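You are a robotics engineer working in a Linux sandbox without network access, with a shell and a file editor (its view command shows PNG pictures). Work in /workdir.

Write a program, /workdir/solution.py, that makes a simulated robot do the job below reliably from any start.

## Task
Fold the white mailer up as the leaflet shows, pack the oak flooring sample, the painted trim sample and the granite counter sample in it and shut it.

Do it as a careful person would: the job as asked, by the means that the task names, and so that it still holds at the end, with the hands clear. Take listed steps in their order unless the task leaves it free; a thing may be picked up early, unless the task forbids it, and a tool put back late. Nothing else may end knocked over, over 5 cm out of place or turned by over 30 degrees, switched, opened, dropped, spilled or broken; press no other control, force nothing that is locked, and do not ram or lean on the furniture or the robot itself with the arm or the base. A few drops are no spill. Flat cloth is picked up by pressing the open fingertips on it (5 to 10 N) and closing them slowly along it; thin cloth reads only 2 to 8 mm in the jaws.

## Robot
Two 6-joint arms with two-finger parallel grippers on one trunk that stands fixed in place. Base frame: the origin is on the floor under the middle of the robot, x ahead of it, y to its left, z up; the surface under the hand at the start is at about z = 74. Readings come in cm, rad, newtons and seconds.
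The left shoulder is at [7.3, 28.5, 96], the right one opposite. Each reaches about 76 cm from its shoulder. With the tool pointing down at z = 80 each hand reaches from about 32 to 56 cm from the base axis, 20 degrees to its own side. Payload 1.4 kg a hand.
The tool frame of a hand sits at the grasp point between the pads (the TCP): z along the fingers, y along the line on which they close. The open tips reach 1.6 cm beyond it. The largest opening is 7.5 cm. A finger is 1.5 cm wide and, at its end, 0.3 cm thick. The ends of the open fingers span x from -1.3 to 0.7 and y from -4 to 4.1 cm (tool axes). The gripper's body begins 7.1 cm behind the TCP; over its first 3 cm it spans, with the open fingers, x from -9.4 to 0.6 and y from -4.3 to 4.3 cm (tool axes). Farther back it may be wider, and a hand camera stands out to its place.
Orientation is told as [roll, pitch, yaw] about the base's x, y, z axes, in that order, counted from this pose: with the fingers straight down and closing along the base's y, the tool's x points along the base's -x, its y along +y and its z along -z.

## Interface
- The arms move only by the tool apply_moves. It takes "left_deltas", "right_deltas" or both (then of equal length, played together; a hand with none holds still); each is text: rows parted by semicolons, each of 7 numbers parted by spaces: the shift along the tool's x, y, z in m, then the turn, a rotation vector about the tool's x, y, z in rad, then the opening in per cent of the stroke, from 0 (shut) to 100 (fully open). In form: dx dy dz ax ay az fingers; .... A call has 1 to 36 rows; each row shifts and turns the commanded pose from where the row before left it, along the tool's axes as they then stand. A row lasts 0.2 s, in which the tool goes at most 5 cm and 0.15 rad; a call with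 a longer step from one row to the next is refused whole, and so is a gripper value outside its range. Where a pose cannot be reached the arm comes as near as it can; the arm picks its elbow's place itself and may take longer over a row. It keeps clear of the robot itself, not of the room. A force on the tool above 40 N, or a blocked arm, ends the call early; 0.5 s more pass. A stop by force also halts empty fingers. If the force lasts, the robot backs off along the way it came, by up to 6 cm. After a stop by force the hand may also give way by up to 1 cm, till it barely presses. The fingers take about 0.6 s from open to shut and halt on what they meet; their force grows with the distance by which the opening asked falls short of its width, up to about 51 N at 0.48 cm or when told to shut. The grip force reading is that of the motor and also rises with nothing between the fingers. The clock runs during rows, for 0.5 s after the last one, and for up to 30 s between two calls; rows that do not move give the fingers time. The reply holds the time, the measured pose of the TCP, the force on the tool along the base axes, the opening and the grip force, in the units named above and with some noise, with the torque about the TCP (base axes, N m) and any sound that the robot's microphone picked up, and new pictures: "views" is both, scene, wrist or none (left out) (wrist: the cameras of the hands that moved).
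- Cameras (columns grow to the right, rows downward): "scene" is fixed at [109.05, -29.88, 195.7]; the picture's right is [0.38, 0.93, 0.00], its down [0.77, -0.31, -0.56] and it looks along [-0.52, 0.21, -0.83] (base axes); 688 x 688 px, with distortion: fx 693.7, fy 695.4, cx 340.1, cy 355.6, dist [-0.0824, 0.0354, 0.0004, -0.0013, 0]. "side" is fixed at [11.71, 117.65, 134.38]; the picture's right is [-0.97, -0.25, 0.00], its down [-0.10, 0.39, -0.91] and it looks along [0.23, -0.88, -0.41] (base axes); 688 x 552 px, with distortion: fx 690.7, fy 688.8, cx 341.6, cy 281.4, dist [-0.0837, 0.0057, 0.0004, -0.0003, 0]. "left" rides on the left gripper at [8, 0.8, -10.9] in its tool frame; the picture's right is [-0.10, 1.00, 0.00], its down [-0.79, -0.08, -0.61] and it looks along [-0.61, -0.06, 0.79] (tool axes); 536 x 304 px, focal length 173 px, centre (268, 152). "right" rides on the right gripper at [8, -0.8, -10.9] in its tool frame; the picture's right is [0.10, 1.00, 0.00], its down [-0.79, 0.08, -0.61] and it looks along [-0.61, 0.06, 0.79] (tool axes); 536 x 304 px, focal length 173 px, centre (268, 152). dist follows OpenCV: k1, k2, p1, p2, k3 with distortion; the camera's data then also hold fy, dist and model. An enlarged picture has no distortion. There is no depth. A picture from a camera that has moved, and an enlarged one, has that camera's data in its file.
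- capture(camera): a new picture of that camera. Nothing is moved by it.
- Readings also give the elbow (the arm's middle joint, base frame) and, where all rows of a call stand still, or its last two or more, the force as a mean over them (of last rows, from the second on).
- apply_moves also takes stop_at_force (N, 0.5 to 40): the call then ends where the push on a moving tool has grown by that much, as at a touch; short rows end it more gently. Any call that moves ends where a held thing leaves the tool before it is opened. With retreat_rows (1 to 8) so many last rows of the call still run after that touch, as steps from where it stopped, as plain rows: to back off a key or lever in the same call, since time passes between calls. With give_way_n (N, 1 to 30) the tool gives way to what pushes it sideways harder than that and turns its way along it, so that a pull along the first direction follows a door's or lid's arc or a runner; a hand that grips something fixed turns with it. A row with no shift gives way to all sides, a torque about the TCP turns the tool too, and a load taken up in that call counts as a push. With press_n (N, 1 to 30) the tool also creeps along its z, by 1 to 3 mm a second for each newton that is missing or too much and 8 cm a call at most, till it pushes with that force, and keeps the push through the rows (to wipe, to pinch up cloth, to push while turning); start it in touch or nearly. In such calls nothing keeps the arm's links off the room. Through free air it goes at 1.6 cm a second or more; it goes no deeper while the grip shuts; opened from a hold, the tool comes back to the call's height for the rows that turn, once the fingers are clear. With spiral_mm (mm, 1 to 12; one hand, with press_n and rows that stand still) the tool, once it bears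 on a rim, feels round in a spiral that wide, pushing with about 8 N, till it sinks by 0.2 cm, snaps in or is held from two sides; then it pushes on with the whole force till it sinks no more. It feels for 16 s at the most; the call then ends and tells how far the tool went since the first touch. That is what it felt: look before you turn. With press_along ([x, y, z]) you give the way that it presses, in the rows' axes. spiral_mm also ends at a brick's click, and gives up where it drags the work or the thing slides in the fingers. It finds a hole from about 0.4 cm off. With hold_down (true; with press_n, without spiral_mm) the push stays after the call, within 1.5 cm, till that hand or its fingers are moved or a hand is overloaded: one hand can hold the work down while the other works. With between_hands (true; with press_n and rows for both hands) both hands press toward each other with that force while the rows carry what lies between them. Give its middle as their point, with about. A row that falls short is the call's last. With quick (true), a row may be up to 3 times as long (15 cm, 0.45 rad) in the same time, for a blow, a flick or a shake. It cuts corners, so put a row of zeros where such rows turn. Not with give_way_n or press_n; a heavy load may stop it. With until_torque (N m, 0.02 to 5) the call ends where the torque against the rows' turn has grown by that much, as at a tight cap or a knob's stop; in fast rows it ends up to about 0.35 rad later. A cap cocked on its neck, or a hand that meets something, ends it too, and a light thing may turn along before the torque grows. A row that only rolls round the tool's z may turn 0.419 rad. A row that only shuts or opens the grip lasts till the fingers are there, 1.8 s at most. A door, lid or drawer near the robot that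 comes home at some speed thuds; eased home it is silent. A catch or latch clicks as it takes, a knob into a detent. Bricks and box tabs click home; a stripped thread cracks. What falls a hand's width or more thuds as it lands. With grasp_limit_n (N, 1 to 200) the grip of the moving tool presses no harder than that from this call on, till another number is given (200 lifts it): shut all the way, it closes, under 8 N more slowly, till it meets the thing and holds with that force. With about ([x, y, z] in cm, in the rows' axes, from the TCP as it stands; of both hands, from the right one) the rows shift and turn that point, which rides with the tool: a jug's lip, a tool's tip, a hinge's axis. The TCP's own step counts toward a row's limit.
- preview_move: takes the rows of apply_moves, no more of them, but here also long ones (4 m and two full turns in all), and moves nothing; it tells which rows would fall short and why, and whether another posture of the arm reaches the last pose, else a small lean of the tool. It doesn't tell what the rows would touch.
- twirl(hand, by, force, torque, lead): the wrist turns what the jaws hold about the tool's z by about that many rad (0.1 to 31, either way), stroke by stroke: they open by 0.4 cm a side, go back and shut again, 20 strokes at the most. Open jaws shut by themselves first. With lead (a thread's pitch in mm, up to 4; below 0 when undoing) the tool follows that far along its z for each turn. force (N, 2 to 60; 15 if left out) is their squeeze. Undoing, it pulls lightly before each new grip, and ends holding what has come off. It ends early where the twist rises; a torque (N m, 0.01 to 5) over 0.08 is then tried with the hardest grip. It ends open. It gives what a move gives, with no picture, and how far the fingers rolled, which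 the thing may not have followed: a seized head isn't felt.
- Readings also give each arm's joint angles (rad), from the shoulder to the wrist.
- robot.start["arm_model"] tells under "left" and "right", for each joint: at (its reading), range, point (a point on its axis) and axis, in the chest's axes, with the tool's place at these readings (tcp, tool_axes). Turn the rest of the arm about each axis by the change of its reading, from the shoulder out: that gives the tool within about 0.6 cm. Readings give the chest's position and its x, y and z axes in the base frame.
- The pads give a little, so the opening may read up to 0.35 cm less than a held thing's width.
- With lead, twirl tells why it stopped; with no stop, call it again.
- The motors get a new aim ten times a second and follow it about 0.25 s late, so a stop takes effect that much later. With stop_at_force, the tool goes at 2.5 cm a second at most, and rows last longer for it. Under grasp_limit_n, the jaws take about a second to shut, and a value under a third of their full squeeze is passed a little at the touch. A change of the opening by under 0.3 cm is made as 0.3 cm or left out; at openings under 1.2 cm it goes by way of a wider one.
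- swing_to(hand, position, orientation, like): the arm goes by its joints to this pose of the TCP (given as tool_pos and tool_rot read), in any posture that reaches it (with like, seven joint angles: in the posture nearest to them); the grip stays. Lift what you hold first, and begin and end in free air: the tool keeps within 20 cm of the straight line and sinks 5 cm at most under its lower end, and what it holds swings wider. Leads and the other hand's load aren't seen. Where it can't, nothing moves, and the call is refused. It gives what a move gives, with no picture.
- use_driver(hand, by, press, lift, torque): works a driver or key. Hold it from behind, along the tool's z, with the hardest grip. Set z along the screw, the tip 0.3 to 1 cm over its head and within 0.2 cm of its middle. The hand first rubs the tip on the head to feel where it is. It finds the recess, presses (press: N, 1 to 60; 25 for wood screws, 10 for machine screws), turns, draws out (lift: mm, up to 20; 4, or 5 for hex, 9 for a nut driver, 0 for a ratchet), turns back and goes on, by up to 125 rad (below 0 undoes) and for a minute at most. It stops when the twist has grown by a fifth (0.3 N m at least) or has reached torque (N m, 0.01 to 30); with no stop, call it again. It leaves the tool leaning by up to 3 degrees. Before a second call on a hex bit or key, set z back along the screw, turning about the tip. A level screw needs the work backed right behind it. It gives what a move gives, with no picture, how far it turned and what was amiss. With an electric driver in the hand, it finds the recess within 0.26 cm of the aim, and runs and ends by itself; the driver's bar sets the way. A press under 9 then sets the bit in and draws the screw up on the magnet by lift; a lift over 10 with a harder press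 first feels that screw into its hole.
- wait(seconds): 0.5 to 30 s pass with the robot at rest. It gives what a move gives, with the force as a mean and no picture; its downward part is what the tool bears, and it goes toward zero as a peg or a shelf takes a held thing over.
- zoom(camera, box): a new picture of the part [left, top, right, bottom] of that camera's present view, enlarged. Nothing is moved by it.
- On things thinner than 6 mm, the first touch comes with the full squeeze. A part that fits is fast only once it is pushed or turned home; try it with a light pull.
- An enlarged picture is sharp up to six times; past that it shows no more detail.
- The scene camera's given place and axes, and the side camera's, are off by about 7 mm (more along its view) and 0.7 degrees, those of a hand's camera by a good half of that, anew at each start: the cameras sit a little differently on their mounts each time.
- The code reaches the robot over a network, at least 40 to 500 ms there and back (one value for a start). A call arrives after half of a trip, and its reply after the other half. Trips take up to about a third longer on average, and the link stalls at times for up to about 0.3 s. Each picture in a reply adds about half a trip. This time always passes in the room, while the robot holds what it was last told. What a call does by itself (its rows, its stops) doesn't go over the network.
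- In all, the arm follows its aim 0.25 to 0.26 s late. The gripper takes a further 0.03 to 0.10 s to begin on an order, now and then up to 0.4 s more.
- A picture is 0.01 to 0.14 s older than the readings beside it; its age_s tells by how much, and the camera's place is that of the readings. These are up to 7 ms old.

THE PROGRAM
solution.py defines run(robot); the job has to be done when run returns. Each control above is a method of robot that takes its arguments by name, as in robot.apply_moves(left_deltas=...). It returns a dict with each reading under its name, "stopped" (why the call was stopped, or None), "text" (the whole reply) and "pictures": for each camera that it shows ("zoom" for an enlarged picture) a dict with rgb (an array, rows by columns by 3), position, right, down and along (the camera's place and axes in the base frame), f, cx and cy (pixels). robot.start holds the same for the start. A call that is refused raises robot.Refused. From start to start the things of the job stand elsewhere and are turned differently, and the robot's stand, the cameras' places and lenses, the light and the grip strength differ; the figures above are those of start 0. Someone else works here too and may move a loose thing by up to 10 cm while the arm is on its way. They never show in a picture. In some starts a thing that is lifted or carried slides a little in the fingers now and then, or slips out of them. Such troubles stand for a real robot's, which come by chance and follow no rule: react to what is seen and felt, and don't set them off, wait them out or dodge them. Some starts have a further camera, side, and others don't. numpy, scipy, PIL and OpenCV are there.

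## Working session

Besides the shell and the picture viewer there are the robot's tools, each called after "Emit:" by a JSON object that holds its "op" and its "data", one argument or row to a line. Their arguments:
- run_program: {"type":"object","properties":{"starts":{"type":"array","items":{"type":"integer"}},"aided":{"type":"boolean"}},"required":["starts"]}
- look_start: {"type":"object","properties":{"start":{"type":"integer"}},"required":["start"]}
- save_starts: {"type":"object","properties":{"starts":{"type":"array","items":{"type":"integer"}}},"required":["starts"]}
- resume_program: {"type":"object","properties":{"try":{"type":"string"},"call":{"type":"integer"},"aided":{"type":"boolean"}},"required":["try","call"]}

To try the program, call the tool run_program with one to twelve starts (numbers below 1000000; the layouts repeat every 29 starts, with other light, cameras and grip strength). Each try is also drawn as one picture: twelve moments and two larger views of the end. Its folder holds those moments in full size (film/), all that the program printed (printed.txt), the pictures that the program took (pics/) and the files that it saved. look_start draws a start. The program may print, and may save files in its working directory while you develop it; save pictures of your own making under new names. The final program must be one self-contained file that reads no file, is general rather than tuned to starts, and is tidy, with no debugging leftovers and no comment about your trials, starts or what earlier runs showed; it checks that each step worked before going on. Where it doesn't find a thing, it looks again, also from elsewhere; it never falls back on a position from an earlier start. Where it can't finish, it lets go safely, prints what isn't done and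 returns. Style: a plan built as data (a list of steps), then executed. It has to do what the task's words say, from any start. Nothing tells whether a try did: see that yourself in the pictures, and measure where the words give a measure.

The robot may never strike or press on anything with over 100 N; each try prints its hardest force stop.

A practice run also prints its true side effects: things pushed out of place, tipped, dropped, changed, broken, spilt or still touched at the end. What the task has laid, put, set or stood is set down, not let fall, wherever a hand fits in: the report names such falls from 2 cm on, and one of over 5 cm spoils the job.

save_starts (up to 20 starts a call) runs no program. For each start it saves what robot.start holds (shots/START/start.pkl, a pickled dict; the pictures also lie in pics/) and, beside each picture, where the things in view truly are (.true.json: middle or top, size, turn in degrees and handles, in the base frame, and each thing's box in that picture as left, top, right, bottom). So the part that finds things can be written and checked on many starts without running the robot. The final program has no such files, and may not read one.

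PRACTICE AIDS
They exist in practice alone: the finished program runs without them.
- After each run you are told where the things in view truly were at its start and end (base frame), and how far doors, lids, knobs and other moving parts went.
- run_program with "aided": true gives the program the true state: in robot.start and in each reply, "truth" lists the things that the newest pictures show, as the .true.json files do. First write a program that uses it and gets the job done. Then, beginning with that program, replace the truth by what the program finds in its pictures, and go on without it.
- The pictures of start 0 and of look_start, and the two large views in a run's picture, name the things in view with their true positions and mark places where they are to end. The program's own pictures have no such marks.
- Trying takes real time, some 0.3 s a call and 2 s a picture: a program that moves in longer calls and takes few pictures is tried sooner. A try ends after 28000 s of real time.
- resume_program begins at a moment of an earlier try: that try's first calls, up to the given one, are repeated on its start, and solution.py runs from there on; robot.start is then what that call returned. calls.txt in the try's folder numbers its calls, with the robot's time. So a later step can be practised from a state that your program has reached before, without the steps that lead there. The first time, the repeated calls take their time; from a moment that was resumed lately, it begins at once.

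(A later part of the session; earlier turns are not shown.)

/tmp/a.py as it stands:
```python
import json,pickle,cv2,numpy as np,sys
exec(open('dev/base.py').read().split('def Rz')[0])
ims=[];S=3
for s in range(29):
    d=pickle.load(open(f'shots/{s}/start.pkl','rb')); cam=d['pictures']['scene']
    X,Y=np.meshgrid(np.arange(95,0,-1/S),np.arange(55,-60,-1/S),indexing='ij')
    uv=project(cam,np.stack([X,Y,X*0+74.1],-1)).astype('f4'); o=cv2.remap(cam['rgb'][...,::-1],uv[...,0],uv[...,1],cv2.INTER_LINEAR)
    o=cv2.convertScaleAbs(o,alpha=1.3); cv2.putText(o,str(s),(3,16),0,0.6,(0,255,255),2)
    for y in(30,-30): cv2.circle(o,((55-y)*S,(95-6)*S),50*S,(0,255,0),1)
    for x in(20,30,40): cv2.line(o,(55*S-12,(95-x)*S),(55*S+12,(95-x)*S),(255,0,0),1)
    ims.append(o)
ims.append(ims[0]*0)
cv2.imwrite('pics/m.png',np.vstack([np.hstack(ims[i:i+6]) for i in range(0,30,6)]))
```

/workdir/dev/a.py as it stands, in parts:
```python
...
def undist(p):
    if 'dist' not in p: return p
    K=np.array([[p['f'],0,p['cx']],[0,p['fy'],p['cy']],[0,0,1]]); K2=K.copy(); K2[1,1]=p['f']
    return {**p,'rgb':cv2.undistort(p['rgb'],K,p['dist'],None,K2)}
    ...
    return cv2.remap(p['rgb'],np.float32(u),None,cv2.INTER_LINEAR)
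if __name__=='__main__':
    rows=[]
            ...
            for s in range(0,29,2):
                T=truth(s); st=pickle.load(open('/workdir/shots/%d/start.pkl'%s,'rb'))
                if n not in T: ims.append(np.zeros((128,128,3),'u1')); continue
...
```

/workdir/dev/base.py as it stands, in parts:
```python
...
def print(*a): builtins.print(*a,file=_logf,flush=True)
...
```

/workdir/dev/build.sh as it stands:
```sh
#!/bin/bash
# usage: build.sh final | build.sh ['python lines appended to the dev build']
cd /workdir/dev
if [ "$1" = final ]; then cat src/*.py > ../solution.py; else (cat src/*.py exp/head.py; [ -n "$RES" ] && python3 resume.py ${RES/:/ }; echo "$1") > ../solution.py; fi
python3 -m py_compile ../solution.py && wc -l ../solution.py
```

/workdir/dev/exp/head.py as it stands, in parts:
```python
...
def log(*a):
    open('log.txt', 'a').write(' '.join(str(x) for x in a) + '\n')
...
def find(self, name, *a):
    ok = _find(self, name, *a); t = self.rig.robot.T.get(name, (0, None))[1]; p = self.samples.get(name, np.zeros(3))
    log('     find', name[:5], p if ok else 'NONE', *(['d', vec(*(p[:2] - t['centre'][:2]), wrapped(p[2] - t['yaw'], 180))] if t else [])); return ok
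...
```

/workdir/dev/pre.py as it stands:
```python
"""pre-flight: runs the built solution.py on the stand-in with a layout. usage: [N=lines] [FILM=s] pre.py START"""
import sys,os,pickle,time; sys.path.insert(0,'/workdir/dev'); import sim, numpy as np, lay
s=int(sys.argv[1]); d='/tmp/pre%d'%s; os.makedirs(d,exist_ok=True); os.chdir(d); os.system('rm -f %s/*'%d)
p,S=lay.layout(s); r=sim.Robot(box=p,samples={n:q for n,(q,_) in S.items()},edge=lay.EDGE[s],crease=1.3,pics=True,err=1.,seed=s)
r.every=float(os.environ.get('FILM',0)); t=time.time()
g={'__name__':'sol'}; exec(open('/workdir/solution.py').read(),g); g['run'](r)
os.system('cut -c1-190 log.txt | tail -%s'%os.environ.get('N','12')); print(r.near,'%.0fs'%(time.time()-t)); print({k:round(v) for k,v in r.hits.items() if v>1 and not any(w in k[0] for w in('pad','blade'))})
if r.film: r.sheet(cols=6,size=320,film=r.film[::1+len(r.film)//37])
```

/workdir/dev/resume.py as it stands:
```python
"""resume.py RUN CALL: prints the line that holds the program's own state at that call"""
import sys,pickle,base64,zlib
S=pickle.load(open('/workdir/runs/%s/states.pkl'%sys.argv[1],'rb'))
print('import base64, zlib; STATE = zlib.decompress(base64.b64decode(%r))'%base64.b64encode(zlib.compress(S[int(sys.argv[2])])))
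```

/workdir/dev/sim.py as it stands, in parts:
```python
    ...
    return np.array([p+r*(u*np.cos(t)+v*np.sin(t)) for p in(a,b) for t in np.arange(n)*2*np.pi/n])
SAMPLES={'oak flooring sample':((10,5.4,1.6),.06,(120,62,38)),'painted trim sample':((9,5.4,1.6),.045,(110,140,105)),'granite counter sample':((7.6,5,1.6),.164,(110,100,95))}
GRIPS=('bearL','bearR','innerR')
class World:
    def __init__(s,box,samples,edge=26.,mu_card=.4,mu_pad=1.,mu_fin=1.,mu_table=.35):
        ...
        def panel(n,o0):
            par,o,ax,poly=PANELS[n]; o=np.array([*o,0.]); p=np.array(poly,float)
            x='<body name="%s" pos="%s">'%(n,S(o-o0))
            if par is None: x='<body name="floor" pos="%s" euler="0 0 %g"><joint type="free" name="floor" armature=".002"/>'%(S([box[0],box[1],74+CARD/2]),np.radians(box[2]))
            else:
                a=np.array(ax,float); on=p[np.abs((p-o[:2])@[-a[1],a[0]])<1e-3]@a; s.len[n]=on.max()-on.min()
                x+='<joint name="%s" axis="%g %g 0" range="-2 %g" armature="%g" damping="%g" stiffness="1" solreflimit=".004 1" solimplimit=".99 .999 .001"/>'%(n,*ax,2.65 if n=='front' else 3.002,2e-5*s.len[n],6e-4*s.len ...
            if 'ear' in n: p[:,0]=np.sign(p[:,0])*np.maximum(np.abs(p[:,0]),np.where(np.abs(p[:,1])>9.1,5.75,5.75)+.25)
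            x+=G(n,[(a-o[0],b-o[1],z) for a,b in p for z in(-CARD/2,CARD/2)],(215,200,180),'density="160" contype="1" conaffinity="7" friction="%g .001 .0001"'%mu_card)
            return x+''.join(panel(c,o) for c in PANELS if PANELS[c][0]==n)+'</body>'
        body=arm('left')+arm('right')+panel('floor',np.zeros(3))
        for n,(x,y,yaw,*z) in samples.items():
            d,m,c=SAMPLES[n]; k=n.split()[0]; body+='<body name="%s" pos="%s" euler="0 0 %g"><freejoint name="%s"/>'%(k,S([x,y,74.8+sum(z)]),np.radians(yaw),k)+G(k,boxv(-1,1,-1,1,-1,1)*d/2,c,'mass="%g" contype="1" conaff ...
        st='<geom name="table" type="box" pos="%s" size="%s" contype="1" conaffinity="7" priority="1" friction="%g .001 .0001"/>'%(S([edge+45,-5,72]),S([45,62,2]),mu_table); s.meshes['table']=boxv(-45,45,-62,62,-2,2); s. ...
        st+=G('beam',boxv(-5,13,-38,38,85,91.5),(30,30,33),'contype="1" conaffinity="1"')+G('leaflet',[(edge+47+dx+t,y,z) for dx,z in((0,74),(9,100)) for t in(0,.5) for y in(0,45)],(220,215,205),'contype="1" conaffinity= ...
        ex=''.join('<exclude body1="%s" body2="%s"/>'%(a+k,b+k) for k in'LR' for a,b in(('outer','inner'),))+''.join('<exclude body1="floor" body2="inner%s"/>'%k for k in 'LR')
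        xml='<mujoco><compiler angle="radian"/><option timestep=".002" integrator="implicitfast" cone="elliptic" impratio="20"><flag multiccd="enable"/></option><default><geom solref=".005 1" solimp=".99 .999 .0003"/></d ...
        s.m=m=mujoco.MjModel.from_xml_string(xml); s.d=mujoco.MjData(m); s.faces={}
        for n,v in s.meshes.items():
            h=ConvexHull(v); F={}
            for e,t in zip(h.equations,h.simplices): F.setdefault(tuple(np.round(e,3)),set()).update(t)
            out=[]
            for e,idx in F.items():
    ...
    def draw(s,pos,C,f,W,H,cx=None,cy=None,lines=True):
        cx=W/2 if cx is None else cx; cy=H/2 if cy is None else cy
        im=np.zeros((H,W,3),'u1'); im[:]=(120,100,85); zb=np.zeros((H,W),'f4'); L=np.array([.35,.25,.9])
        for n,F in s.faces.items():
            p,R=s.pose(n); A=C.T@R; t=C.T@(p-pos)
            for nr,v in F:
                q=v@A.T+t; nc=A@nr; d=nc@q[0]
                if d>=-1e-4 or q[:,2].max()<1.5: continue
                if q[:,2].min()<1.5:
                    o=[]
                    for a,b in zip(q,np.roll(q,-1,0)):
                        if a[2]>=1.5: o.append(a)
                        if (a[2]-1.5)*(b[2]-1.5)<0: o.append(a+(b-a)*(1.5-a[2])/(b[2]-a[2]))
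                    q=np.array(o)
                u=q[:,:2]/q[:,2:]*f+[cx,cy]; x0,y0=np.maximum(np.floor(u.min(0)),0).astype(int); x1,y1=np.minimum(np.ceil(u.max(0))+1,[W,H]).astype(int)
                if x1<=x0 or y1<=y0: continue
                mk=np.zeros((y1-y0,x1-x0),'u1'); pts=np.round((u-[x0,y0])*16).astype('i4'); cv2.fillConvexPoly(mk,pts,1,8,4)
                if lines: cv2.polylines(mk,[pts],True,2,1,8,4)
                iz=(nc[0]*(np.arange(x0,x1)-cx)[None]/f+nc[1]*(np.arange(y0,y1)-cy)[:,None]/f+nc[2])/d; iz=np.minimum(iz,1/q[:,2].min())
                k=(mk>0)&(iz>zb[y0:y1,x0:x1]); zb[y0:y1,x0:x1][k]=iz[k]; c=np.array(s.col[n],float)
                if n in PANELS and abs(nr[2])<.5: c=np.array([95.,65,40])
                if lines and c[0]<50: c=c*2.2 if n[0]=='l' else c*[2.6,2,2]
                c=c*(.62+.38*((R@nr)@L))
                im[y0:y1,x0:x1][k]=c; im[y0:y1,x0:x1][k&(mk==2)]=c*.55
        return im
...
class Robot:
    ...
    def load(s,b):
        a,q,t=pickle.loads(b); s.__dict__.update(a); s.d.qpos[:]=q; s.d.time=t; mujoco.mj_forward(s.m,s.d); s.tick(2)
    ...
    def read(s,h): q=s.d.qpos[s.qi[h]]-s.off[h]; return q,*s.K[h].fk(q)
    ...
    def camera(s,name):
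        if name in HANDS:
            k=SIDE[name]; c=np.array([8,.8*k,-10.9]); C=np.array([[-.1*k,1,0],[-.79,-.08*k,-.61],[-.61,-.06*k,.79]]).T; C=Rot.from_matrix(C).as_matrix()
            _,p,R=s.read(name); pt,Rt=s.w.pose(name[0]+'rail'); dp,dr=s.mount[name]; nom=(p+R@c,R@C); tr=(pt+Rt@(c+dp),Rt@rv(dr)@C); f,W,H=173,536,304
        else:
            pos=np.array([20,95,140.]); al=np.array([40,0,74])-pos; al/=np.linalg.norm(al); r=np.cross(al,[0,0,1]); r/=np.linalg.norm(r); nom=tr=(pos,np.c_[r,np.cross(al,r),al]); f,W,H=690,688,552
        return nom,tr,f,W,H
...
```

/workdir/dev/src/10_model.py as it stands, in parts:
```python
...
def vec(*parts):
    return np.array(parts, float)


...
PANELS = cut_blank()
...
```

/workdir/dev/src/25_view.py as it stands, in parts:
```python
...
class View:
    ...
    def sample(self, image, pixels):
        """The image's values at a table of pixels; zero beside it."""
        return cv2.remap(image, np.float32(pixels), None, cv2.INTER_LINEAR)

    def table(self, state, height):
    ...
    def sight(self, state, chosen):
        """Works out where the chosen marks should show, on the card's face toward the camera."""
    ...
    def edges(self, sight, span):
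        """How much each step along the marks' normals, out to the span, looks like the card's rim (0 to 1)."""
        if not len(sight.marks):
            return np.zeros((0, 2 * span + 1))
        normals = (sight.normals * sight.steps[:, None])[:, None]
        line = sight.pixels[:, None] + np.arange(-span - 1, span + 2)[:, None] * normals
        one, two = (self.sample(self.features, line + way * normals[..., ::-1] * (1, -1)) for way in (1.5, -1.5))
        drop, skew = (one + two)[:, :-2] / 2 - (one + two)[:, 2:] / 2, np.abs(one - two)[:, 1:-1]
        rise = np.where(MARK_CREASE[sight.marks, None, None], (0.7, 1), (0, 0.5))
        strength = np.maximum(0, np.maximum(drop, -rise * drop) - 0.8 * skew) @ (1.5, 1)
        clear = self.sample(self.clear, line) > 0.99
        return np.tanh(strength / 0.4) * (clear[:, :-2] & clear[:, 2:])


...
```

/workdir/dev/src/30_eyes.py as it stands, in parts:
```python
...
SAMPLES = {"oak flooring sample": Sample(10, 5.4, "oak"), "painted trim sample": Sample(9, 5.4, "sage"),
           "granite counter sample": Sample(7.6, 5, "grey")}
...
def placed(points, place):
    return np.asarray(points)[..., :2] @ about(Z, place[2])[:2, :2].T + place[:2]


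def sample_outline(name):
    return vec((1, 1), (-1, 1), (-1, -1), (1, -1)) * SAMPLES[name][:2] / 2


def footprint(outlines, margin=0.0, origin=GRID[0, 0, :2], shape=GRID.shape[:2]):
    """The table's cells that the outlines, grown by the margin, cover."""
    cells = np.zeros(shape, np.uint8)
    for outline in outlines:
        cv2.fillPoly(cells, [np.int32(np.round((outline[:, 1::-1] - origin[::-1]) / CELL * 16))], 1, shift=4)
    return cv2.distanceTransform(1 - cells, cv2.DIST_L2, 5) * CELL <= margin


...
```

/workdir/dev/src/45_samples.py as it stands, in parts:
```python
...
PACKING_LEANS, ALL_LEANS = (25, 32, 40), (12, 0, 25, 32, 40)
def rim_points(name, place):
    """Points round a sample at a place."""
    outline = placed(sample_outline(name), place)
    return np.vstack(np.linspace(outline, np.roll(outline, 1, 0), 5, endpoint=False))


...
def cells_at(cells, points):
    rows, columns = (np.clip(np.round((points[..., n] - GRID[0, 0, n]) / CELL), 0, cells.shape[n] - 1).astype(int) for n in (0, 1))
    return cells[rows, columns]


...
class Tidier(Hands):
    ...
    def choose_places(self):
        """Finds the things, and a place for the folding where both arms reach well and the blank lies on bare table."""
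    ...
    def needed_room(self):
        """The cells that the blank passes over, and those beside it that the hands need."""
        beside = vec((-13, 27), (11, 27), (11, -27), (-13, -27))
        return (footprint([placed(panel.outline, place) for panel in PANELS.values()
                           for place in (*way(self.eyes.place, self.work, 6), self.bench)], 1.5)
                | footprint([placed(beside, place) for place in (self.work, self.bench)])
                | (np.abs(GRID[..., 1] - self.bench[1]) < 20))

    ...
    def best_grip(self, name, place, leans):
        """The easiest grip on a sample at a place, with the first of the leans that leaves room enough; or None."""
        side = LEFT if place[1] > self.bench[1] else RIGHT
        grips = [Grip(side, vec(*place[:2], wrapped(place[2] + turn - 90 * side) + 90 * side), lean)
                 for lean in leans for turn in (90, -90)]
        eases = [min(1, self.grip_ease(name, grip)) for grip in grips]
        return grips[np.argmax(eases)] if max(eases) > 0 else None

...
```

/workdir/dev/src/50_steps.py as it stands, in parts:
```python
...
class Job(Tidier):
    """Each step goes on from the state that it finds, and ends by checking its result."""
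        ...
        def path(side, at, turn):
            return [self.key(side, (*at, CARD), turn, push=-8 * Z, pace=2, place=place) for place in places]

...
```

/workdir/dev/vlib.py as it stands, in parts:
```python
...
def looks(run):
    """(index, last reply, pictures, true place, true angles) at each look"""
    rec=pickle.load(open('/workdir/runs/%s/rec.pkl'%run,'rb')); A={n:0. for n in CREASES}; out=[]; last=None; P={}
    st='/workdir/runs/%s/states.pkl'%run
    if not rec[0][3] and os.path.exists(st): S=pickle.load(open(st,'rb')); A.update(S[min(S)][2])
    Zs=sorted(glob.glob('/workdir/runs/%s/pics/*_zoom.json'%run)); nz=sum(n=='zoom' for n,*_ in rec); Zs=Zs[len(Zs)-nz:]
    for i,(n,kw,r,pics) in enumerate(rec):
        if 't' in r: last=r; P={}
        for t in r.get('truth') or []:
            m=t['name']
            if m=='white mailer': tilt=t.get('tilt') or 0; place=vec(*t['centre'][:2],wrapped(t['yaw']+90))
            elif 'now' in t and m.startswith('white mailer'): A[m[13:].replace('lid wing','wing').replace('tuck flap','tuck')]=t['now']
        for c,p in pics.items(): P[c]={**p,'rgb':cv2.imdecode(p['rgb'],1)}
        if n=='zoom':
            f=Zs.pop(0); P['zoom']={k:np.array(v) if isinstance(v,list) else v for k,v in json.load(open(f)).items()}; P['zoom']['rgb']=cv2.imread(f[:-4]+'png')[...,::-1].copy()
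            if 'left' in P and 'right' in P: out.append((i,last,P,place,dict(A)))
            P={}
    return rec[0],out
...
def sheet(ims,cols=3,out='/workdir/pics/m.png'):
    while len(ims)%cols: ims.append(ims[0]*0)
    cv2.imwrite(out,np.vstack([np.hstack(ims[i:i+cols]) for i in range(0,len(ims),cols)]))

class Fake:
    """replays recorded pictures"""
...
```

```bash
cd /workdir/dev; python3 - <<'E'
import numpy as np
w=np.log(np.array([205,145,80.])+12)
def col(d):
    br=w[2]-w[0]+d[0]; gg=w[1]-.6*w[0]-.4*w[2]+d[1]; g=w[1]+d[2]; r=g-gg-.4*br; return tuple(int(x) for x in np.exp([r,g,r+br])-12)
t=open('sim.py').read()
t=t.replace('(120,62,38)',str(col((-.08,-.075,-.5)))).replace('(110,140,105)',str(col((.47,.12,-.2)))).replace('(110,100,95)',str(col((.42,0,-.3)))).replace('(215,200,180)',str(col((.5,0,.25))))
t=t.replace("pos=np.array([20,95,140.]); al=np.array([40,0,74])-pos","pos=np.array([109,-30,196.]); al=np.array([36,0,74])-pos").replace("f,W,H=690,688,552","f,W,H=690,688,688").replace("im[:]=(120,100,85)","im[:]=(90,85,90)")
t=t.replace("for t in(0,.5) for y in(0,45)],(220,215,205)","for t in(0,.5) for y in(3,45)],(120,130,205)")
open('sim.py','w').write(t)
E
(N=70 GAP=0 timeout 560 python3 pre.py 25 > /tmp/o25 2>&1 &  N=45 GAP=0 timeout 560 python3 pre.py 14 > /tmp/o14 2>&1; wait); cat /tmp/o25 /tmp/o14
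```

```text
  L38 c192 t259 raise_side<lock_side q0.66 [38.  -0.1 -0.3] d [-0.1  0.   0. ] row=23(24)
  L39 c196 t264 raise_side<lock_side q0.68 [38.  -0.1 -0.3] d [-0.1  0.   0. ] rfe=82(90) rbe=81(90) row=90(90) riw=43(42)
  L40 c200 t267 lock_side q0.81 [38.1 -0.1  0.3] d [-0.1  0.   0.1] rwt=27(63) riw=100(63)
     call 202 click, click
  L41 c207 t277 lock_side q0.80 [38.1 -0.1  0.5] d [-0.1  0.   0.2] rfe=90(90) rbe=90(89) rwt=87(80) riw=93(97)
== stand the box free call 207 t277
  L42 c212 t282 place_box q0.76 [38.3 -0.4  0.3] d [-0.   0.   0.1]
== pack the oak flooring sample call 212 t282
  L43 c217 t288 find_sample<hover q0.70 [38.4 -0.4  0.3] d [-0.  -0.   0.1]
     find oak f [ 41.2  39.3 143.3] d [-0.  -0.1  0.3]
  L44 c222 t294 pack q0.77 [38.4 -0.4  0.3] d [-0.   0.   0.1]
== pack the painted trim sample call 226 t305
  L45 c231 t310 find_sample<hover q0.85 [38.1 -0.4  0.5] d [-0.   0.   0.2]
     find paint [ 52.8 -32.    7.5] d [ 0.   0.2 -0.5]
  L46 c236 t319 pack q0.78 [38.1 -0.4  0.5] d [-0.   0.   0.2]
== pack the granite counter sample call 240 t329
  L47 c245 t337 find_sample<hover q0.75 [38.1 -0.3  0.4] d [-0.   0.   0.2]
     find grani [ 41. -34.  90.] d [-0.1  0.  -1.9]
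  L48 c250 t348 pack q0.74 [38.1 -0.3  0.4] d [-0.   0.   0.1]
== fold the tuck call 254 t358
  L49 c258 t363 reach<hold_lid q0.88 [38.2 -0.3  0.4] d [-0.   0.   0.1]
  L50 c262 t366 hold_lid<fold_tuck q0.89 [38.  -0.8  1.6] d [ 0.  -0.   0.2] rwt=94(80)
  L51 c268 t375 carry<fold_tuck q0.84 [37.6  1.5 -2. ] d [-0.   0.   0.2] rw=171(172)
  L52 c272 t378 reach<fold_tuck q0.78 [37.6  1.5 -2. ] d [-0.  -0.   0.2]
  L53 c283 t395 fold_tuck q0.82 [37.8  1.7 -2.4] d [-0. -0.  0.] tuck=88(88)
== fold the wings call 283 t395
  L54 c289 t406 fold_wings q0.81 [37.6  0.6  0.3] d [-0. -0.  0.] lw=91(98) rw=103(103)
== shut the lid call 289 t406
  L55 c293 t409 reach<lower_lid q0.80 [37.6  0.6  0.5] d [-0.  -0.1  0.2]
  L56 c298 t414 lower_lid<shut_lid q0.77 [37.1  0.3  2.5] d [ 0.  -0.1  0.1] lid=31(32) tuck=120(113)
  L57 c302 t416 lower_lid<shut_lid q0.75 [36.   0.3 -3.5] d [ 0.1 -0.1  0.1] lid=55(57)
  L58 c306 t418 lower_lid<shut_lid q0.77 [ 34.8   0.2 -13.5] d [ 0.1 -0.1 -0.1] lid=66(68)
  L59 c312 t430 reach<shut_lid q0.85 [ 34.4   0.2 -16.7] d [ 0.2 -0.2  0. ] lid=58(59) tuck=105(104) lw=84(98)
  TROUBLE the lid springs up @ shut_lid call 312 | l tip [-9.7 23.3 13.2] gap 7.50 F [-0.5 -0.6  3.5] | r tip [ 5.1 24.7 13.2] gap 7.50 F [ 0.4 -1.5  3.3]
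  L60 c317 t434 back_off q0.87 [ 34.4   0.2 -16.6] d [ 0.2 -0.2  0.1] lw=91(98)
== shut the lid attempt 1 call 317 t434
  L61 c321 t439 reach<lower_lid q0.75 [ 34.5   0.2 -16.6] d [ 0.3 -0.2  0.1]
  L62 c326 t444 lower_lid<shut_lid q0.66 [ 35.1  -0.1 -18.6] d [ 0.3 -0.3  0.3] tuck=117(88) rwt=100(80)
  L63 c330 t447 lower_lid<shut_lid q0.75 [ 35.4  -0.2 -19.7] d [ 0.4 -0.2  0.1] lid=47(68) lwt=94(80)
  L64 c334 t449 lower_lid<shut_lid q0.78 [ 35.6  -0.4 -20.2] d [ 0.4 -0.3  0.2] lid=76(78) tuck=124(78)
  L65 c340 t460 reach<shut_lid q0.69 [ 35.7  -0.2 -20.2] d [ 0.4 -0.2  0. ] lid=54(54) tuck=92(64) rw=94(103)
  TROUBLE the lid springs up @ shut_lid call 340 | l tip [-12.1  22.   13. ] gap 7.50 F [-0.1 -0.7  3.3] | r tip [ 5.4 24.8 12.9] gap 7.50 F [-0.1 -1.6  3.5]
  L66 c345 t464 back_off q0.88 [ 35.6  -0.2 -20.2] d [ 0.4 -0.2  0.1] tuck=65(64) lw=83(98)
== shut the lid attempt 2 call 345 t464
  L67 c349 t469 reach<lower_lid q0.76 [ 35.6  -0.3 -20.2] d [ 0.3 -0.2  0.1]
  L68 c354 t474 lower_lid<shut_lid q0.58 [ 36.4  -0.5 -23.7] d [ 0.3 -0.2  0.2] lid=40(62) tuck=106(65)
  L69 c358 t476 lower_lid<shut_lid q0.67 [ 36.9  -0.8 -26. ] d [ 0.3 -0.2  0.1] lid=42(71) tuck=120(67)
  L70 c362 t478 lower_lid<shut_lid q0.71 [ 37.2  -1.  -26.8] d [ 0.3 -0.3  0.2] lid=81(82) lwt=88(80) lw=77(98) rwt=106(80)
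Traceback (most recent call last):
  File "<string>", line 1775, in run
  File "<string>", line 1701, in run
  File "<string>", line 1769, in perform
  File "<string>", line 1692, in perform
  File "<string>", line 1762, in action
  File "<string>", line 1643, in shut_lid
  File "<string>", line 901, in reach
  File "<string>", line 873, in look
  File "<string>", line 764, in look
  File "<string>", line 1741, in update
  File "<string>", line 745, in update
  File "<string>", line 706, in fit
  File "<string>", line 533, in scan
  File "<string>", line 534, in <lambda>
  File "<string>", line 521, in support
  File "<string>", line 466, in sight
  File "<string>", line 424, in sample
cv2.error: OpenCV(4.12.0) /io/opencv/modules/imgproc/src/imgwarp.cpp:1703: error: (-215:Assertion failed) !_map1.empty() in function 'remap'


END t489 calls 368
{} 125s
{('lnbase', 'innerL'): 2, ('lrail', 'topL'): 54, ('lpbase', 'outerL'): 30, ('rpbase', 'tuck'): 2, ('rpweb', 'wingR'): 3, ('rrail', 'topR'): 55, ('rnbase', 'outerR'): 19, ('lrail', 'wingL'): 100, ('lpbase', 'wingL'): 93}
== fold the wings call 302 t410
  L58 c308 t420 fold_wings q0.75 [37.6  0.9  0.8] d [-0.   0.1 -0.1] lw=89(98) rw=103(103)
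== shut the lid call 308 t420
  L59 c312 t424 reach<lower_lid q0.78 [37.6  0.9  0.8] d [-0.   0.1 -0.1]
  L60 c317 t428 lower_lid<shut_lid q0.72 [36.9  0.7  3.6] d [ 0.   0.1 -0.1] lid=30(30) tuck=113(113)
  L61 c321 t431 lower_lid<shut_lid q0.66 [36.   0.6 -1.7] d [ 0.1  0.  -0.1] lid=54(56) rwt=94(80)
  L62 c325 t433 lower_lid<shut_lid q0.75 [ 34.8   0.4 -11.1] d [ 0.1  0.  -0.1] lid=66(68)
  L63 c331 t445 reach<shut_lid q0.80 [ 34.5   0.4 -13.6] d [ 0.2 -0.  -0.1] lid=57(59) tuck=105(104) lw=81(98)
  TROUBLE the lid springs up @ shut_lid call 331 | l tip [-8.3 23.9 13.2] gap 7.50 F [-0.5 -0.7  3.5] | r tip [ 3.6 24.9 13.2] gap 7.50 F [ 0.4 -1.6  3.3]
  L64 c336 t449 back_off q0.80 [ 34.5   0.3 -13.7] d [ 0.2 -0.1 -0.1]
== shut the lid attempt 1 call 336 t449
  L65 c340 t454 reach<lower_lid q0.67 [ 34.5   0.3 -13.7] d [ 0.2 -0.2 -0.1]
  L66 c345 t459 lower_lid<shut_lid q0.60 [ 35.1  -0.  -16.5] d [ 0.2 -0.3  0. ] lid=40(56) tuck=105(88)
  L67 c349 t461 lower_lid<shut_lid q0.57 [ 35.3  -0.1 -17.3] d [ 0.3 -0.2 -0. ] lid=64(67) tuck=120(91)
  L68 c353 t464 lower_lid<shut_lid q0.65 [ 35.5  -0.2 -18. ] d [ 0.3 -0.2  0.1] lid=75(77) tuck=119(79) lw=73(98)
  L69 c359 t474 reach<shut_lid q0.66 [ 35.6  -0.1 -17.8] d [ 0.2 -0.2  0.1] lid=55(54) tuck=104(64)
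  TROUBLE the lid springs up @ shut_lid call 359 | l tip [-10.8  22.5  13.1] gap 7.50 F [-0.4 -0.7  3.5] | r tip [ 4.4 25.  13.1] gap 7.50 F [-0.1 -1.6  3.5]
  L70 c364 t479 back_off q0.79 [ 35.6  -0.  -17.7] d [ 0.3 -0.2  0.1] tuck=66(64) rw=96(103)
== shut the lid attempt 2 call 364 t479
  L71 c368 t483 reach<lower_lid q0.77 [ 35.6  -0.  -17.9] d [ 0.3 -0.2 -0.1]
  L72 c373 t488 lower_lid<shut_lid q0.67 [ 36.4  -0.2 -21.8] d [ 0.3 -0.1  0.1] lid=40(62) tuck=106(65) lw=84(98) rw=87(103)
  L73 c377 t491 lower_lid<shut_lid q0.73 [ 37.   -0.5 -24.6] d [ 0.3 -0.1  0.2] lid=45(71) tuck=122(68)
  L74 c381 t493 lower_lid<shut_lid q0.81 [ 37.2  -0.7 -26.1] d [ 0.2 -0.2  0.2] lid=79(82)
Traceback (most recent call last):
  File "<string>", line 1775, in run
  File "<string>", line 1701, in run
  File "<string>", line 1769, in perform
  File "<string>", line 1692, in perform
  File "<string>", line 1762, in action
  File "<string>", line 1643, in shut_lid
  File "<string>", line 901, in reach
  File "<string>", line 873, in look
  File "<string>", line 764, in look
  File "<string>", line 1741, in update
  File "<string>", line 745, in update
  File "<string>", line 706, in fit
  File "<string>", line 533, in scan
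  File "<string>", line 534, in <lambda>
  File "<string>", line 521, in support
  File "<string>", line 466, in sight
  File "<string>", line 424, in sample
cv2.error: OpenCV(4.12.0) /io/opencv/modules/imgproc/src/imgwarp.cpp:1703: error: (-215:Assertion failed) !_map1.empty() in function 'remap'


END t504 calls 387
{} 132s
{('lrail', 'topL'): 52, ('lpbase', 'outerL'): 22, ('rrail', 'topR'): 57, ('rnbase', 'outerR'): 22, ('lnbase', 'front'): 2, ('lrail', 'wingL'): 62, ('lpbase', 'wingL'): 57}
```

```bash
cd /workdir/dev; python3 - <<'E'
def sub(f,a,b):
    t=open(f).read(); assert t.count(a)==1,(f,a); open(f,'w').write(t.replace(a,b))
sub('src/25_view.py','''        return cv2.remap(image, np.float32(pixels), None, cv2.INTER_LINEAR)
''','''        if not pixels.size:
            return np.zeros(pixels.shape[:2] + image.shape[2:])
        return cv2.remap(image, np.float32(pixels), None, cv2.INTER_LINEAR)
''')
sub('src/25_view.py','''        if not len(sight.marks):
            return np.zeros((0, 2 * span + 1))
''','')
E
head -50 /tmp/pre14/log.txt | cut -c1-170; ./build.sh "STOP='crease the left back'"; time (for s in 1 8 15 9 11 21 6 20 16 23 2 13; do echo $s; done | GAP=1 N=0 xargs -P2 -I{} sh -c 'python3 pre.py {} > /tmp/o{} 2>&1'); for s in 1 8 15 9 11 21 6 20 16 23 2 13; do echo "## $s $(cat /tmp/o$s | tr '\n' ' ' | cut -c1-260)"; grep "work\|TROUBLE\|END\|Error\|call .*reach" /tmp/pre$s/log.txt | cut -c1-200; done
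```

```text
== find the mailer and the samples call 0 t0
  L0 c4 t4 survey<choose_places q0.86 [ 40.8  10.3 -10.8] d [-0.5 -0.4  0.2] cpu 3.6
  L1 c8 t7 survey<choose_places q0.84 [ 41.   10.4 -11. ] d [-0.3 -0.3  0. ]
     find oak f [ 39.   46.5 150. ] d [-0.4 -0.5  0. ]
     find paint [ 63.5 -13.   -2.5] d [-0.5 -0.5  1.5]
     find grani [ 44.2 -21.5  40. ] d [-0.4 -0.4 -0. ]
     work [37.  0.  0.] bench [38.  0.  0.]
== make room for the folding call 8 t7
  L2 c12 t10 find_sample<hover q0.81 [ 41.1  10.4 -10.9] d [-0.2 -0.3  0.1]
     find grani [ 44.5 -21.2  42.5] d [-0.1 -0.2  2.5]
  L3 c19 t20 find_sample<shift q0.85 [ 41.2  10.5 -10.9] d [-0.1 -0.2  0.1]
     find grani [ 44.5 -32.5   0. ] d [ 0.1 -0.2  0.9]
  L4 c23 t23 find_sample<hover q0.83 [ 41.2  10.5 -10.9] d [-0.1 -0.2  0.1]
     find paint [ 63.9 -12.5  -2. ] d [-0.1  0.   2. ]
  L5 c30 t33 find_sample<shift q0.84 [ 41.3  10.5 -10.9] d [-0.  -0.2  0.1]
     find paint [ 56.8 -25.    0. ] d [ 0. -0. -0.]
== lay out the blank call 30 t33
  L6 c34 t38 reach<slide_blank q0.89 [ 41.3  10.6 -10.9] d [ 0.  -0.1  0.1]
  L7 c38 t44 slide_blank<lay_out_blank q0.87 [37.8  2.1 -1.3] d [ 0.  -0.1  0. ]
  L8 c42 t46 reach<slide_blank q0.89 [37.8  2.1 -1.3] d [ 0.1 -0.1  0. ]
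  L9 c46 t51 slide_blank<lay_out_blank q0.87 [37.  -0.2  0.4] d [ 0.1 -0.1  0. ]
== crease the left back ear call 46 t51
  L10 c50 t55 reach<arrive q0.85 [37.  -0.2  0.4] d [ 0.1 -0.1  0. ]
  L11 c56 t66 fold_back_ear q0.81 [37.2 -0.4 -0.1] d [ 0.1 -0.1  0. ] lbe=42(41)
  L12 c60 t68 reach<arrive q0.82 [37.2 -0.4 -0.1] d [ 0.2 -0.1  0. ]
  L13 c64 t75 fold_back_ear q0.83 [37.2 -0.4 -0. ] d [ 0.2 -0.1  0.1] lbe=83(83)
== crease the left inner wall call 64 t75
  L14 c68 t78 reach<arrive q0.82 [37.2 -0.4 -0.1] d [ 0.2 -0.1 -0. ]
  L15 c73 t88 lift_inner_wall q0.82 [37.2 -0.5  0.4] d [ 0.2 -0.1  0. ] lwt=17(14) liw=27(27)
== crease the right back ear call 73 t88
  L16 c77 t92 reach<arrive q0.83 [37.1 -0.5  0.3] d [ 0.2 -0.1 -0. ]
  L17 c83 t104 fold_back_ear q0.85 [37.2 -0.4  0.8] d [ 0.2 -0.1 -0. ] rbe=39(40) rwt=6(-0)
  L18 c87 t106 reach<arrive q0.81 [37.1 -0.3  0.7] d [ 0.2 -0.1 -0.1]
  L19 c91 t113 fold_back_ear q0.84 [37.2 -0.4  0.8] d [ 0.2 -0.1 -0. ] rbe=85(84)
== crease the right inner wall call 91 t113
  L20 c95 t116 reach<arrive q0.82 [37.2 -0.4  0.8] d [ 0.2 -0.1 -0. ]
  L21 c100 t125 lift_inner_wall q0.82 [37.2 -0.2  0.5] d [ 0.3 -0.1  0. ] rwt=17(14) riw=25(27)
== stand the front wall up call 100 t125
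  L22 c104 t128 reach<arrive q0.84 [37.2 -0.2  0.4] d [ 0.3 -0.1 -0.1]
  L23 c111 t145 crease_front_wall<stand_front_wall q0.83 [37.3  0.5  0.4] d [ 0.   0.1 -0.1] fw=31(31)
  L24 c115 t148 reach<arrive q0.81 [37.4  0.6  0.4] d [ 0.1  0.2 -0.1]
  L25 c131 t175 stand_front_wall q0.77 [37.5  0.6 -0.1] d [ 0.1  0.2 -0. ] fw=90(91) rfe=-7(6)
== fold the right front ear in call 131 t175
  L26 c136 t183 reach<fold_front_ear q0.80 [37.5  0.5 -0.1] d [ 0.1  0.2 -0. ] rfe=0(6)
  L27 c140 t190 fold_front_ear q0.82 [37.6  0.9  0.2] d [ 0.1  0.2 -0. ] rfe=84(84)
== fold the left front ear in call 140 t190
  L28 c144 t192 reach<hold_front_wall q0.80 [37.6  0.9  0.1] d [ 0.1  0.2 -0. ]
  L29 c150 t199 reach<fold_front_ear q0.83 [37.6  0.9 -0.2] d [0.  0.2 0. ]
  L30 c154 t206 fold_front_ear q0.84 [37.6  0.8 -0.5] d [-0.   0.2  0. ] lfe=85(85)
== raise the back wall call 154 t206
1784 ../solution.py
## 1 cut: write error: Broken pipe Could not lay out the blank: the blank does not follow the fingers. Not done: lay out the blank; crease the left back ear; crease the left inner wall; crease the right back ear; crease the right inner wall; stand the front wall up
     work [36.5  0.   0. ] bench [38.  0.  0.]
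  TROUBLE the blank does not follow the fingers @ lay_out_blank call 97 | l tip [ 3.2 12.9  5.3] gap -0.01 F [-1.4  0.  -2.9] | r tip [ 1.8 12.8  5.2] gap -0.01 F [-1.5  0.1 -2.9]
  TROUBLE the blank does not follow the fingers @ lay_out_blank call 158 | l tip [ 3.  12.9  5.2] gap -0.01 F [-1.5 -0.1 -2.9] | r tip [ 1.7 12.8  5.2] gap -0.01 F [-1.5  0.2 -2.9]
  TROUBLE the blank does not follow the fingers @ lay_out_blank call 227 | l tip [ 3.  12.9  5.2] gap -0.01 F [-1.4  0.  -2.9] | r tip [ 1.7 12.9  5.2] gap -0.01 F [-1.4 -0.1 -2.9]
  TROUBLE the blank does not follow the fingers @ lay_out_blank call 296 | l tip [ 2.9 12.9  5.2] gap -0.01 F [-1.4 -0.  -2.9] | r tip [ 1.7 12.8  5.2] gap -0.01 F [-1.5  0.1 -2.9]
END t284 calls 298
## 8 cut: write error: Broken pipe Could not lay out the blank: the blank does not follow the fingers. Not done: lay out the blank; crease the left back ear; crease the left inner wall; crease the right back ear; crease the right inner wall; stand the front wall up
     work [36.5  0.   0. ] bench [38.  0.  0.]
  TROUBLE the blank does not follow the fingers @ lay_out_blank call 75 | l tip [-2.  13.4  5.2] gap -0.01 F [-0.8  1.2 -2.9] | r tip [ 1.8 12.1  5.2] gap -0.01 F [-1.5  0.1 -2.9]
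  TROUBLE the blank does not follow the fingers @ lay_out_blank call 136 | l tip [-2.2 13.5  5.2] gap -0.01 F [-0.8  1.3 -2.9] | r tip [ 1.5 12.1  5.2] gap -0.01 F [-1.6  0.2 -2.9]
  TROUBLE the blank does not follow the fingers @ lay_out_blank call 205 | l tip [-2.4 13.5  5.2] gap -0.01 F [-0.7  1.4 -2.9] | r tip [ 1.3 12.1  5.2] gap -0.01 F [-1.6  0.3 -2.9]
  TROUBLE the blank does not follow the fingers @ lay_out_blank call 274 | l tip [-2.5 13.5  5.2] gap -0.01 F [-0.7  1.4 -2.9] | r tip [ 1.2 12.1  5.2] gap -0.01 F [-1.6  0.3 -2.9]
END t252 calls 276
## 15 Could not make room for the folding: the granite counter sample is out of reach. Not done: make room for the folding; lay out the blank; crease the left back ear; crease the left inner wall; crease the right back ear; crease the right inner wall; stand the fro
     work [36.5  0.   0. ] bench [38.  0.  0.]
  TROUBLE the granite counter sample is out of reach @ make_room>shift>drag call 8 | l tip [-8.3 22.8 24. ] gap 7.50 F [-4.6  3.9 -3.5] | r tip [ 4.   2.4 24. ] gap 7.50 F [-4.6 -3.9 -3.6]
  TROUBLE the granite counter sample is out of reach @ make_room>shift>drag call 11 | l tip [-8.4 22.8 24. ] gap 7.50 F [-4.6  3.9 -3.5] | r tip [ 4.   2.4 23.9] gap 7.50 F [-4.6 -3.9 -3.6]
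  TROUBLE the granite counter sample is out of reach @ make_room>shift>drag call 14 | l tip [-8.4 22.8 24. ] gap 7.50 F [-4.6  3.9 -3.5] | r tip [ 4.   2.4 24. ] gap 7.50 F [-4.6 -3.9 -3.6]
  TROUBLE the granite counter sample is out of reach @ make_room>shift>drag call 17 | l tip [-8.4 22.8 24. ] gap 7.50 F [-4.6  3.9 -3.5] | r tip [ 4.   2.4 24. ] gap 7.50 F [-4.6 -3.9 -3.6]
END t9 calls 17
## 9 cut: write error: Broken pipe {} 27s {} 
     work [37.5  0.   0. ] bench [38.5  0.   0. ]
END t80 calls 72
## 11 cut: write error: Broken pipe Could not make room for the folding: the painted trim sample is still in the way. Not done: make room for the folding; lay out the blank; crease the left back ear; crease the left inner wall; crease the right back ear; crease the 
     work [37.5  0.   0. ] bench [38.5  0.   0. ]
  TROUBLE the painted trim sample is still in the way @ make_room call 116 | l tip [-15.4  14.7  24. ] gap 7.50 F [-4.6  3.9 -3.7] | r tip [-10.   12.7  24.1] gap 7.50 F [-4.7 -3.8 -3.6]
  TROUBLE the painted trim sample is still in the way @ make_room call 227 | l tip [-15.4  14.8  24. ] gap 7.50 F [-4.6  3.9 -3.7] | r tip [-9.9 12.7 24. ] gap 7.50 F [-4.7 -3.9 -3.6]
  TROUBLE the painted trim sample is still in the way @ make_room call 338 | l tip [-15.3  14.8  24. ] gap 7.50 F [-4.6  3.9 -3.7] | r tip [-9.9 12.7 24. ] gap 7.50 F [-4.7 -3.9 -3.6]
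  TROUBLE the painted trim sample is still in the way @ make_room call 449 | l tip [-15.3  14.7  24. ] gap 7.50 F [-4.6  3.9 -3.7] | r tip [-9.9 12.7 24. ] gap 7.50 F [-4.7 -3.9 -3.7]
END t420 calls 449
## 21 {'hh': (5.9, 'lrail', 'rrail', 27.8)} 13s {} 
     work [36.5  0.   0. ] bench [38.  0.  0.]
END t30 calls 27
## 6 {} 13s {} 
     work [36.5  0.   0. ] bench [38.  0.  0.]
END t26 calls 24
## 20 cut: write error: Broken pipe {} 19s {} 
     work [38.  0.  0.] bench [39.  0.  0.]
END t63 calls 54
## 16 cut: write error: Broken pipe {} 9s {} 
     work [38.  0.  0.] bench [39.  0.  0.]
END t17 calls 16
## 23 cut: write error: Broken pipe {'hh': (5.7, 'lrail', 'rrail', 14.3)} 12s {} 
     work [38.  0.  0.] bench [39.  0.  0.]
END t24 calls 24
## 2 Could not lay out the blank: the blank does not follow the fingers. Not done: lay out the blank; crease the left back ear; crease the left inner wall; crease the right back ear; crease the right inner wall; stand the front wall up; fold the right front ear in;
     work [36.5  0.   0. ] bench [38.  0.  0.]
  TROUBLE the blank does not follow the fingers @ lay_out_blank call 75 | l tip [ 1.6 13.8  5.3] gap -0.01 F [-1.4  0.1 -2.9] | r tip [ 4.  11.8  5.3] gap -0.01 F [-1.5  0.  -2.9]
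  TROUBLE the blank does not follow the fingers @ lay_out_blank call 136 | l tip [ 1.5 13.7  5.2] gap -0.01 F [-1.4  0.  -2.9] | r tip [ 3.9 11.8  5.2] gap -0.01 F [-1.5  0.  -2.9]
  TROUBLE the blank does not follow the fingers @ lay_out_blank call 205 | l tip [ 1.5 13.5  5.2] gap -0.01 F [-1.5 -0.  -2.9] | r tip [ 3.9 12.   5.3] gap -0.01 F [-1.4  0.  -2.9]
  TROUBLE the blank does not follow the fingers @ lay_out_blank call 274 | l tip [ 1.5 13.4  5.2] gap -0.01 F [-1.5 -0.  -2.9] | r tip [ 3.9 12.1  5.3] gap -0.01 F [-1.4 -0.  -2.9]
END t263 calls 276
## 13 cut: write error: Broken pipe {} 15s {} 
     work [36.5  0.   0. ] bench [38.  0.  0.]
END t38 calls 35
real	4m56.143s
user	9m36.507s
sys	0m4.366s
```

```bash
cd /workdir/dev; head -24 /tmp/pre11/log.txt | cut -c1-150; cat > c.py <<'E'
"""planner on the real start pictures"""
import sys; sys.path.insert(0,'/workdir/dev')
import pickle,glob,time,os
exec(''.join(open(f).read() for f in sorted(glob.glob('/workdir/dev/src/*.py'))))
from vlib import Fake,sheet
from a import truth,undist
np.set_printoptions(suppress=True,precision=1,linewidth=200)
def start(s):
    st=pickle.load(open('/workdir/shots/%d/start.pkl'%s,'rb')); st['pictures']['zoom']=undist(st['pictures']['scene'])
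    J=Job(Fake(st)); E=J.eyes
    def survey(*n): E.survey(); [E.find(n,E.tables,vec(40,0),100) for n in SAMPLES]
    J.survey=survey; J.choose_places(); return J
if __name__=='__main__':
  ims=[]
  for s in eval(sys.argv[1]):
    J=start(s); E=J.eyes; K=J.needed_room(); out=[]
    for n,p in E.samples.items():
        g=J.best_grip(n,p,PACKING_LEANS); a=J.best_grip(n,p,ALL_LEANS); out.append('%s%s %s/%s'%(n[:3],'*'*bool(cells_at(K,rim_points(n,p)).any()),g and g.lean,a and a.lean))
    print(s,J.work,*out)
    im=cv2.cvtColor(np.uint8(J.table*200),cv2.COLOR_GRAY2BGR); im[footprint([placed(p.outline,E.place) for p in PANELS.values()]+[placed(sample_outline(n),p) for n,p in E.samples.items()])]=(0,160,0)
    im[footprint([placed(p.outline,J.work) for p in PANELS.values()]),2]=255; im=cv2.resize(im[::-1,::-1][:-20],None,fx=1.3,fy=1.3); cv2.putText(im,str(s),(3,18),0,.6,(0,0,255),2); ims.append(im)
  sheet(ims,4)
E
python3 c.py "[1,2,3,8,15,27,0,4,7,13,26,28,9,11,18,6]"
```

```text
== find the mailer and the samples call 0 t0
  L0 c4 t4 survey<choose_places q0.86 [ 41.9  -3.2 -11. ] d [-0.5  0.2  0. ]
  L1 c8 t7 survey<choose_places q0.84 [ 42.2  -3.3 -11. ] d [-0.2  0.1 -0. ]
     find oak f [ 57.2  37.  155. ] d [-0.3  0.  -1. ]
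     find paint [ 72. -24. 115.] d [-0.6  0.2 -2. ]
     find grani [ 46.  -35.3 106.7] d [-0.4  0.3 -1.3]
     work [37.5  0.   0. ] bench [38.5  0.   0. ]
== make room for the folding call 8 t7
  L2 c12 t11 find_sample<drag q0.84 [ 42.2  -3.3 -11.1] d [-0.2  0.1 -0.1]
     find paint NONE d [-0.6  0.2 -2. ]
  L3 c16 t15 survey<find_sample q0.86 [ 42.2  -3.3 -11. ] d [-0.2  0.1 -0. ]
  L4 c20 t18 survey<find_sample q0.84 [ 42.3  -3.3 -11. ] d [-0.1  0.1 -0. ]
     find paint [ 72.4 -24.2 117. ] d [-0.2  0.  -0. ]
  L5 c24 t22 find_sample<drag q0.85 [ 42.2  -3.3 -11. ] d [-0.2  0.1 -0. ]
     find paint NONE d [-0.2  0.  -0. ]
  L6 c28 t27 survey<find_sample q0.85 [ 42.3  -3.3 -11. ] d [-0.1  0.1 -0. ]
  L7 c32 t30 survey<find_sample q0.84 [ 42.3  -3.3 -11. ] d [-0.1  0.1 -0. ]
     find paint [ 72.5 -24.2 117.5] d [-0.1 -0.1  0.5]
  L8 c36 t34 find_sample<drag q0.85 [ 42.3  -3.3 -11. ] d [-0.1  0.1 -0. ]
     find paint NONE d [-0.1 -0.1  0.5]
  L9 c40 t38 survey<find_sample q0.86 [ 42.3  -3.3 -11. ] d [-0.1  0.1 -0. ]
  L10 c44 t41 survey<find_sample q0.84 [ 42.3  -3.3 -11. ] d [-0.1  0.1 -0. ]
     find paint [ 72.5 -24.2 117.5] d [-0.1 -0.1  0.5]
  L11 c48 t45 find_sample<drag q0.85 [ 42.3  -3.3 -11. ] d [-0.1  0.1 -0. ]
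1 [34.5  7.   8. ] oak* 25/12 pai* 25/12 gra* None/12
2 [34.5 -9.   0. ] oak* 25/12 pai 25/12 gra 25/12
3 [34.5 -2.   0. ] oak* 25/12 pai 25/12 gra* 25/12
8 [34.5  0.   0. ] oak 25/12 pai 25/12 gra* None/None
15 [34.5 -9.   0. ] oak 25/12 pai* 25/12 gra* None/None
27 [36.5  0.   0. ] oak 25/12 pai 25/12 gra* 25/12
0 [35. -8.  0.] oak 25/12 pai 25/12 gra* None/0
4 [ 34.5 -12.    0. ] oak 25/12 pai 25/12 gra* 25/12
7 [36.  0.  0.] oak* 25/12 pai 25/12 gra 25/12
13 [36.5 -4.   0. ] oak* 25/12 pai 25/12 gra 25/12
26 [36.5  0.   0. ] oak 25/12 pai 25/12 gra* 25/12
28 [35.5  0.   0. ] oak* 25/12 pai 25/12 gra 25/12
9 [37.  0.  0.] oak 25/12 pai* None/None gra None/None
11 [37.5  0.   0. ] oak 25/25 pai* None/None gra 25/12
18 [38.5  0.   0. ] oak* 25/12 pai 32/32 gra 25/12
6 [36.5  0.   0. ] oak 25/12 pai 25/12 gra 25/12
```

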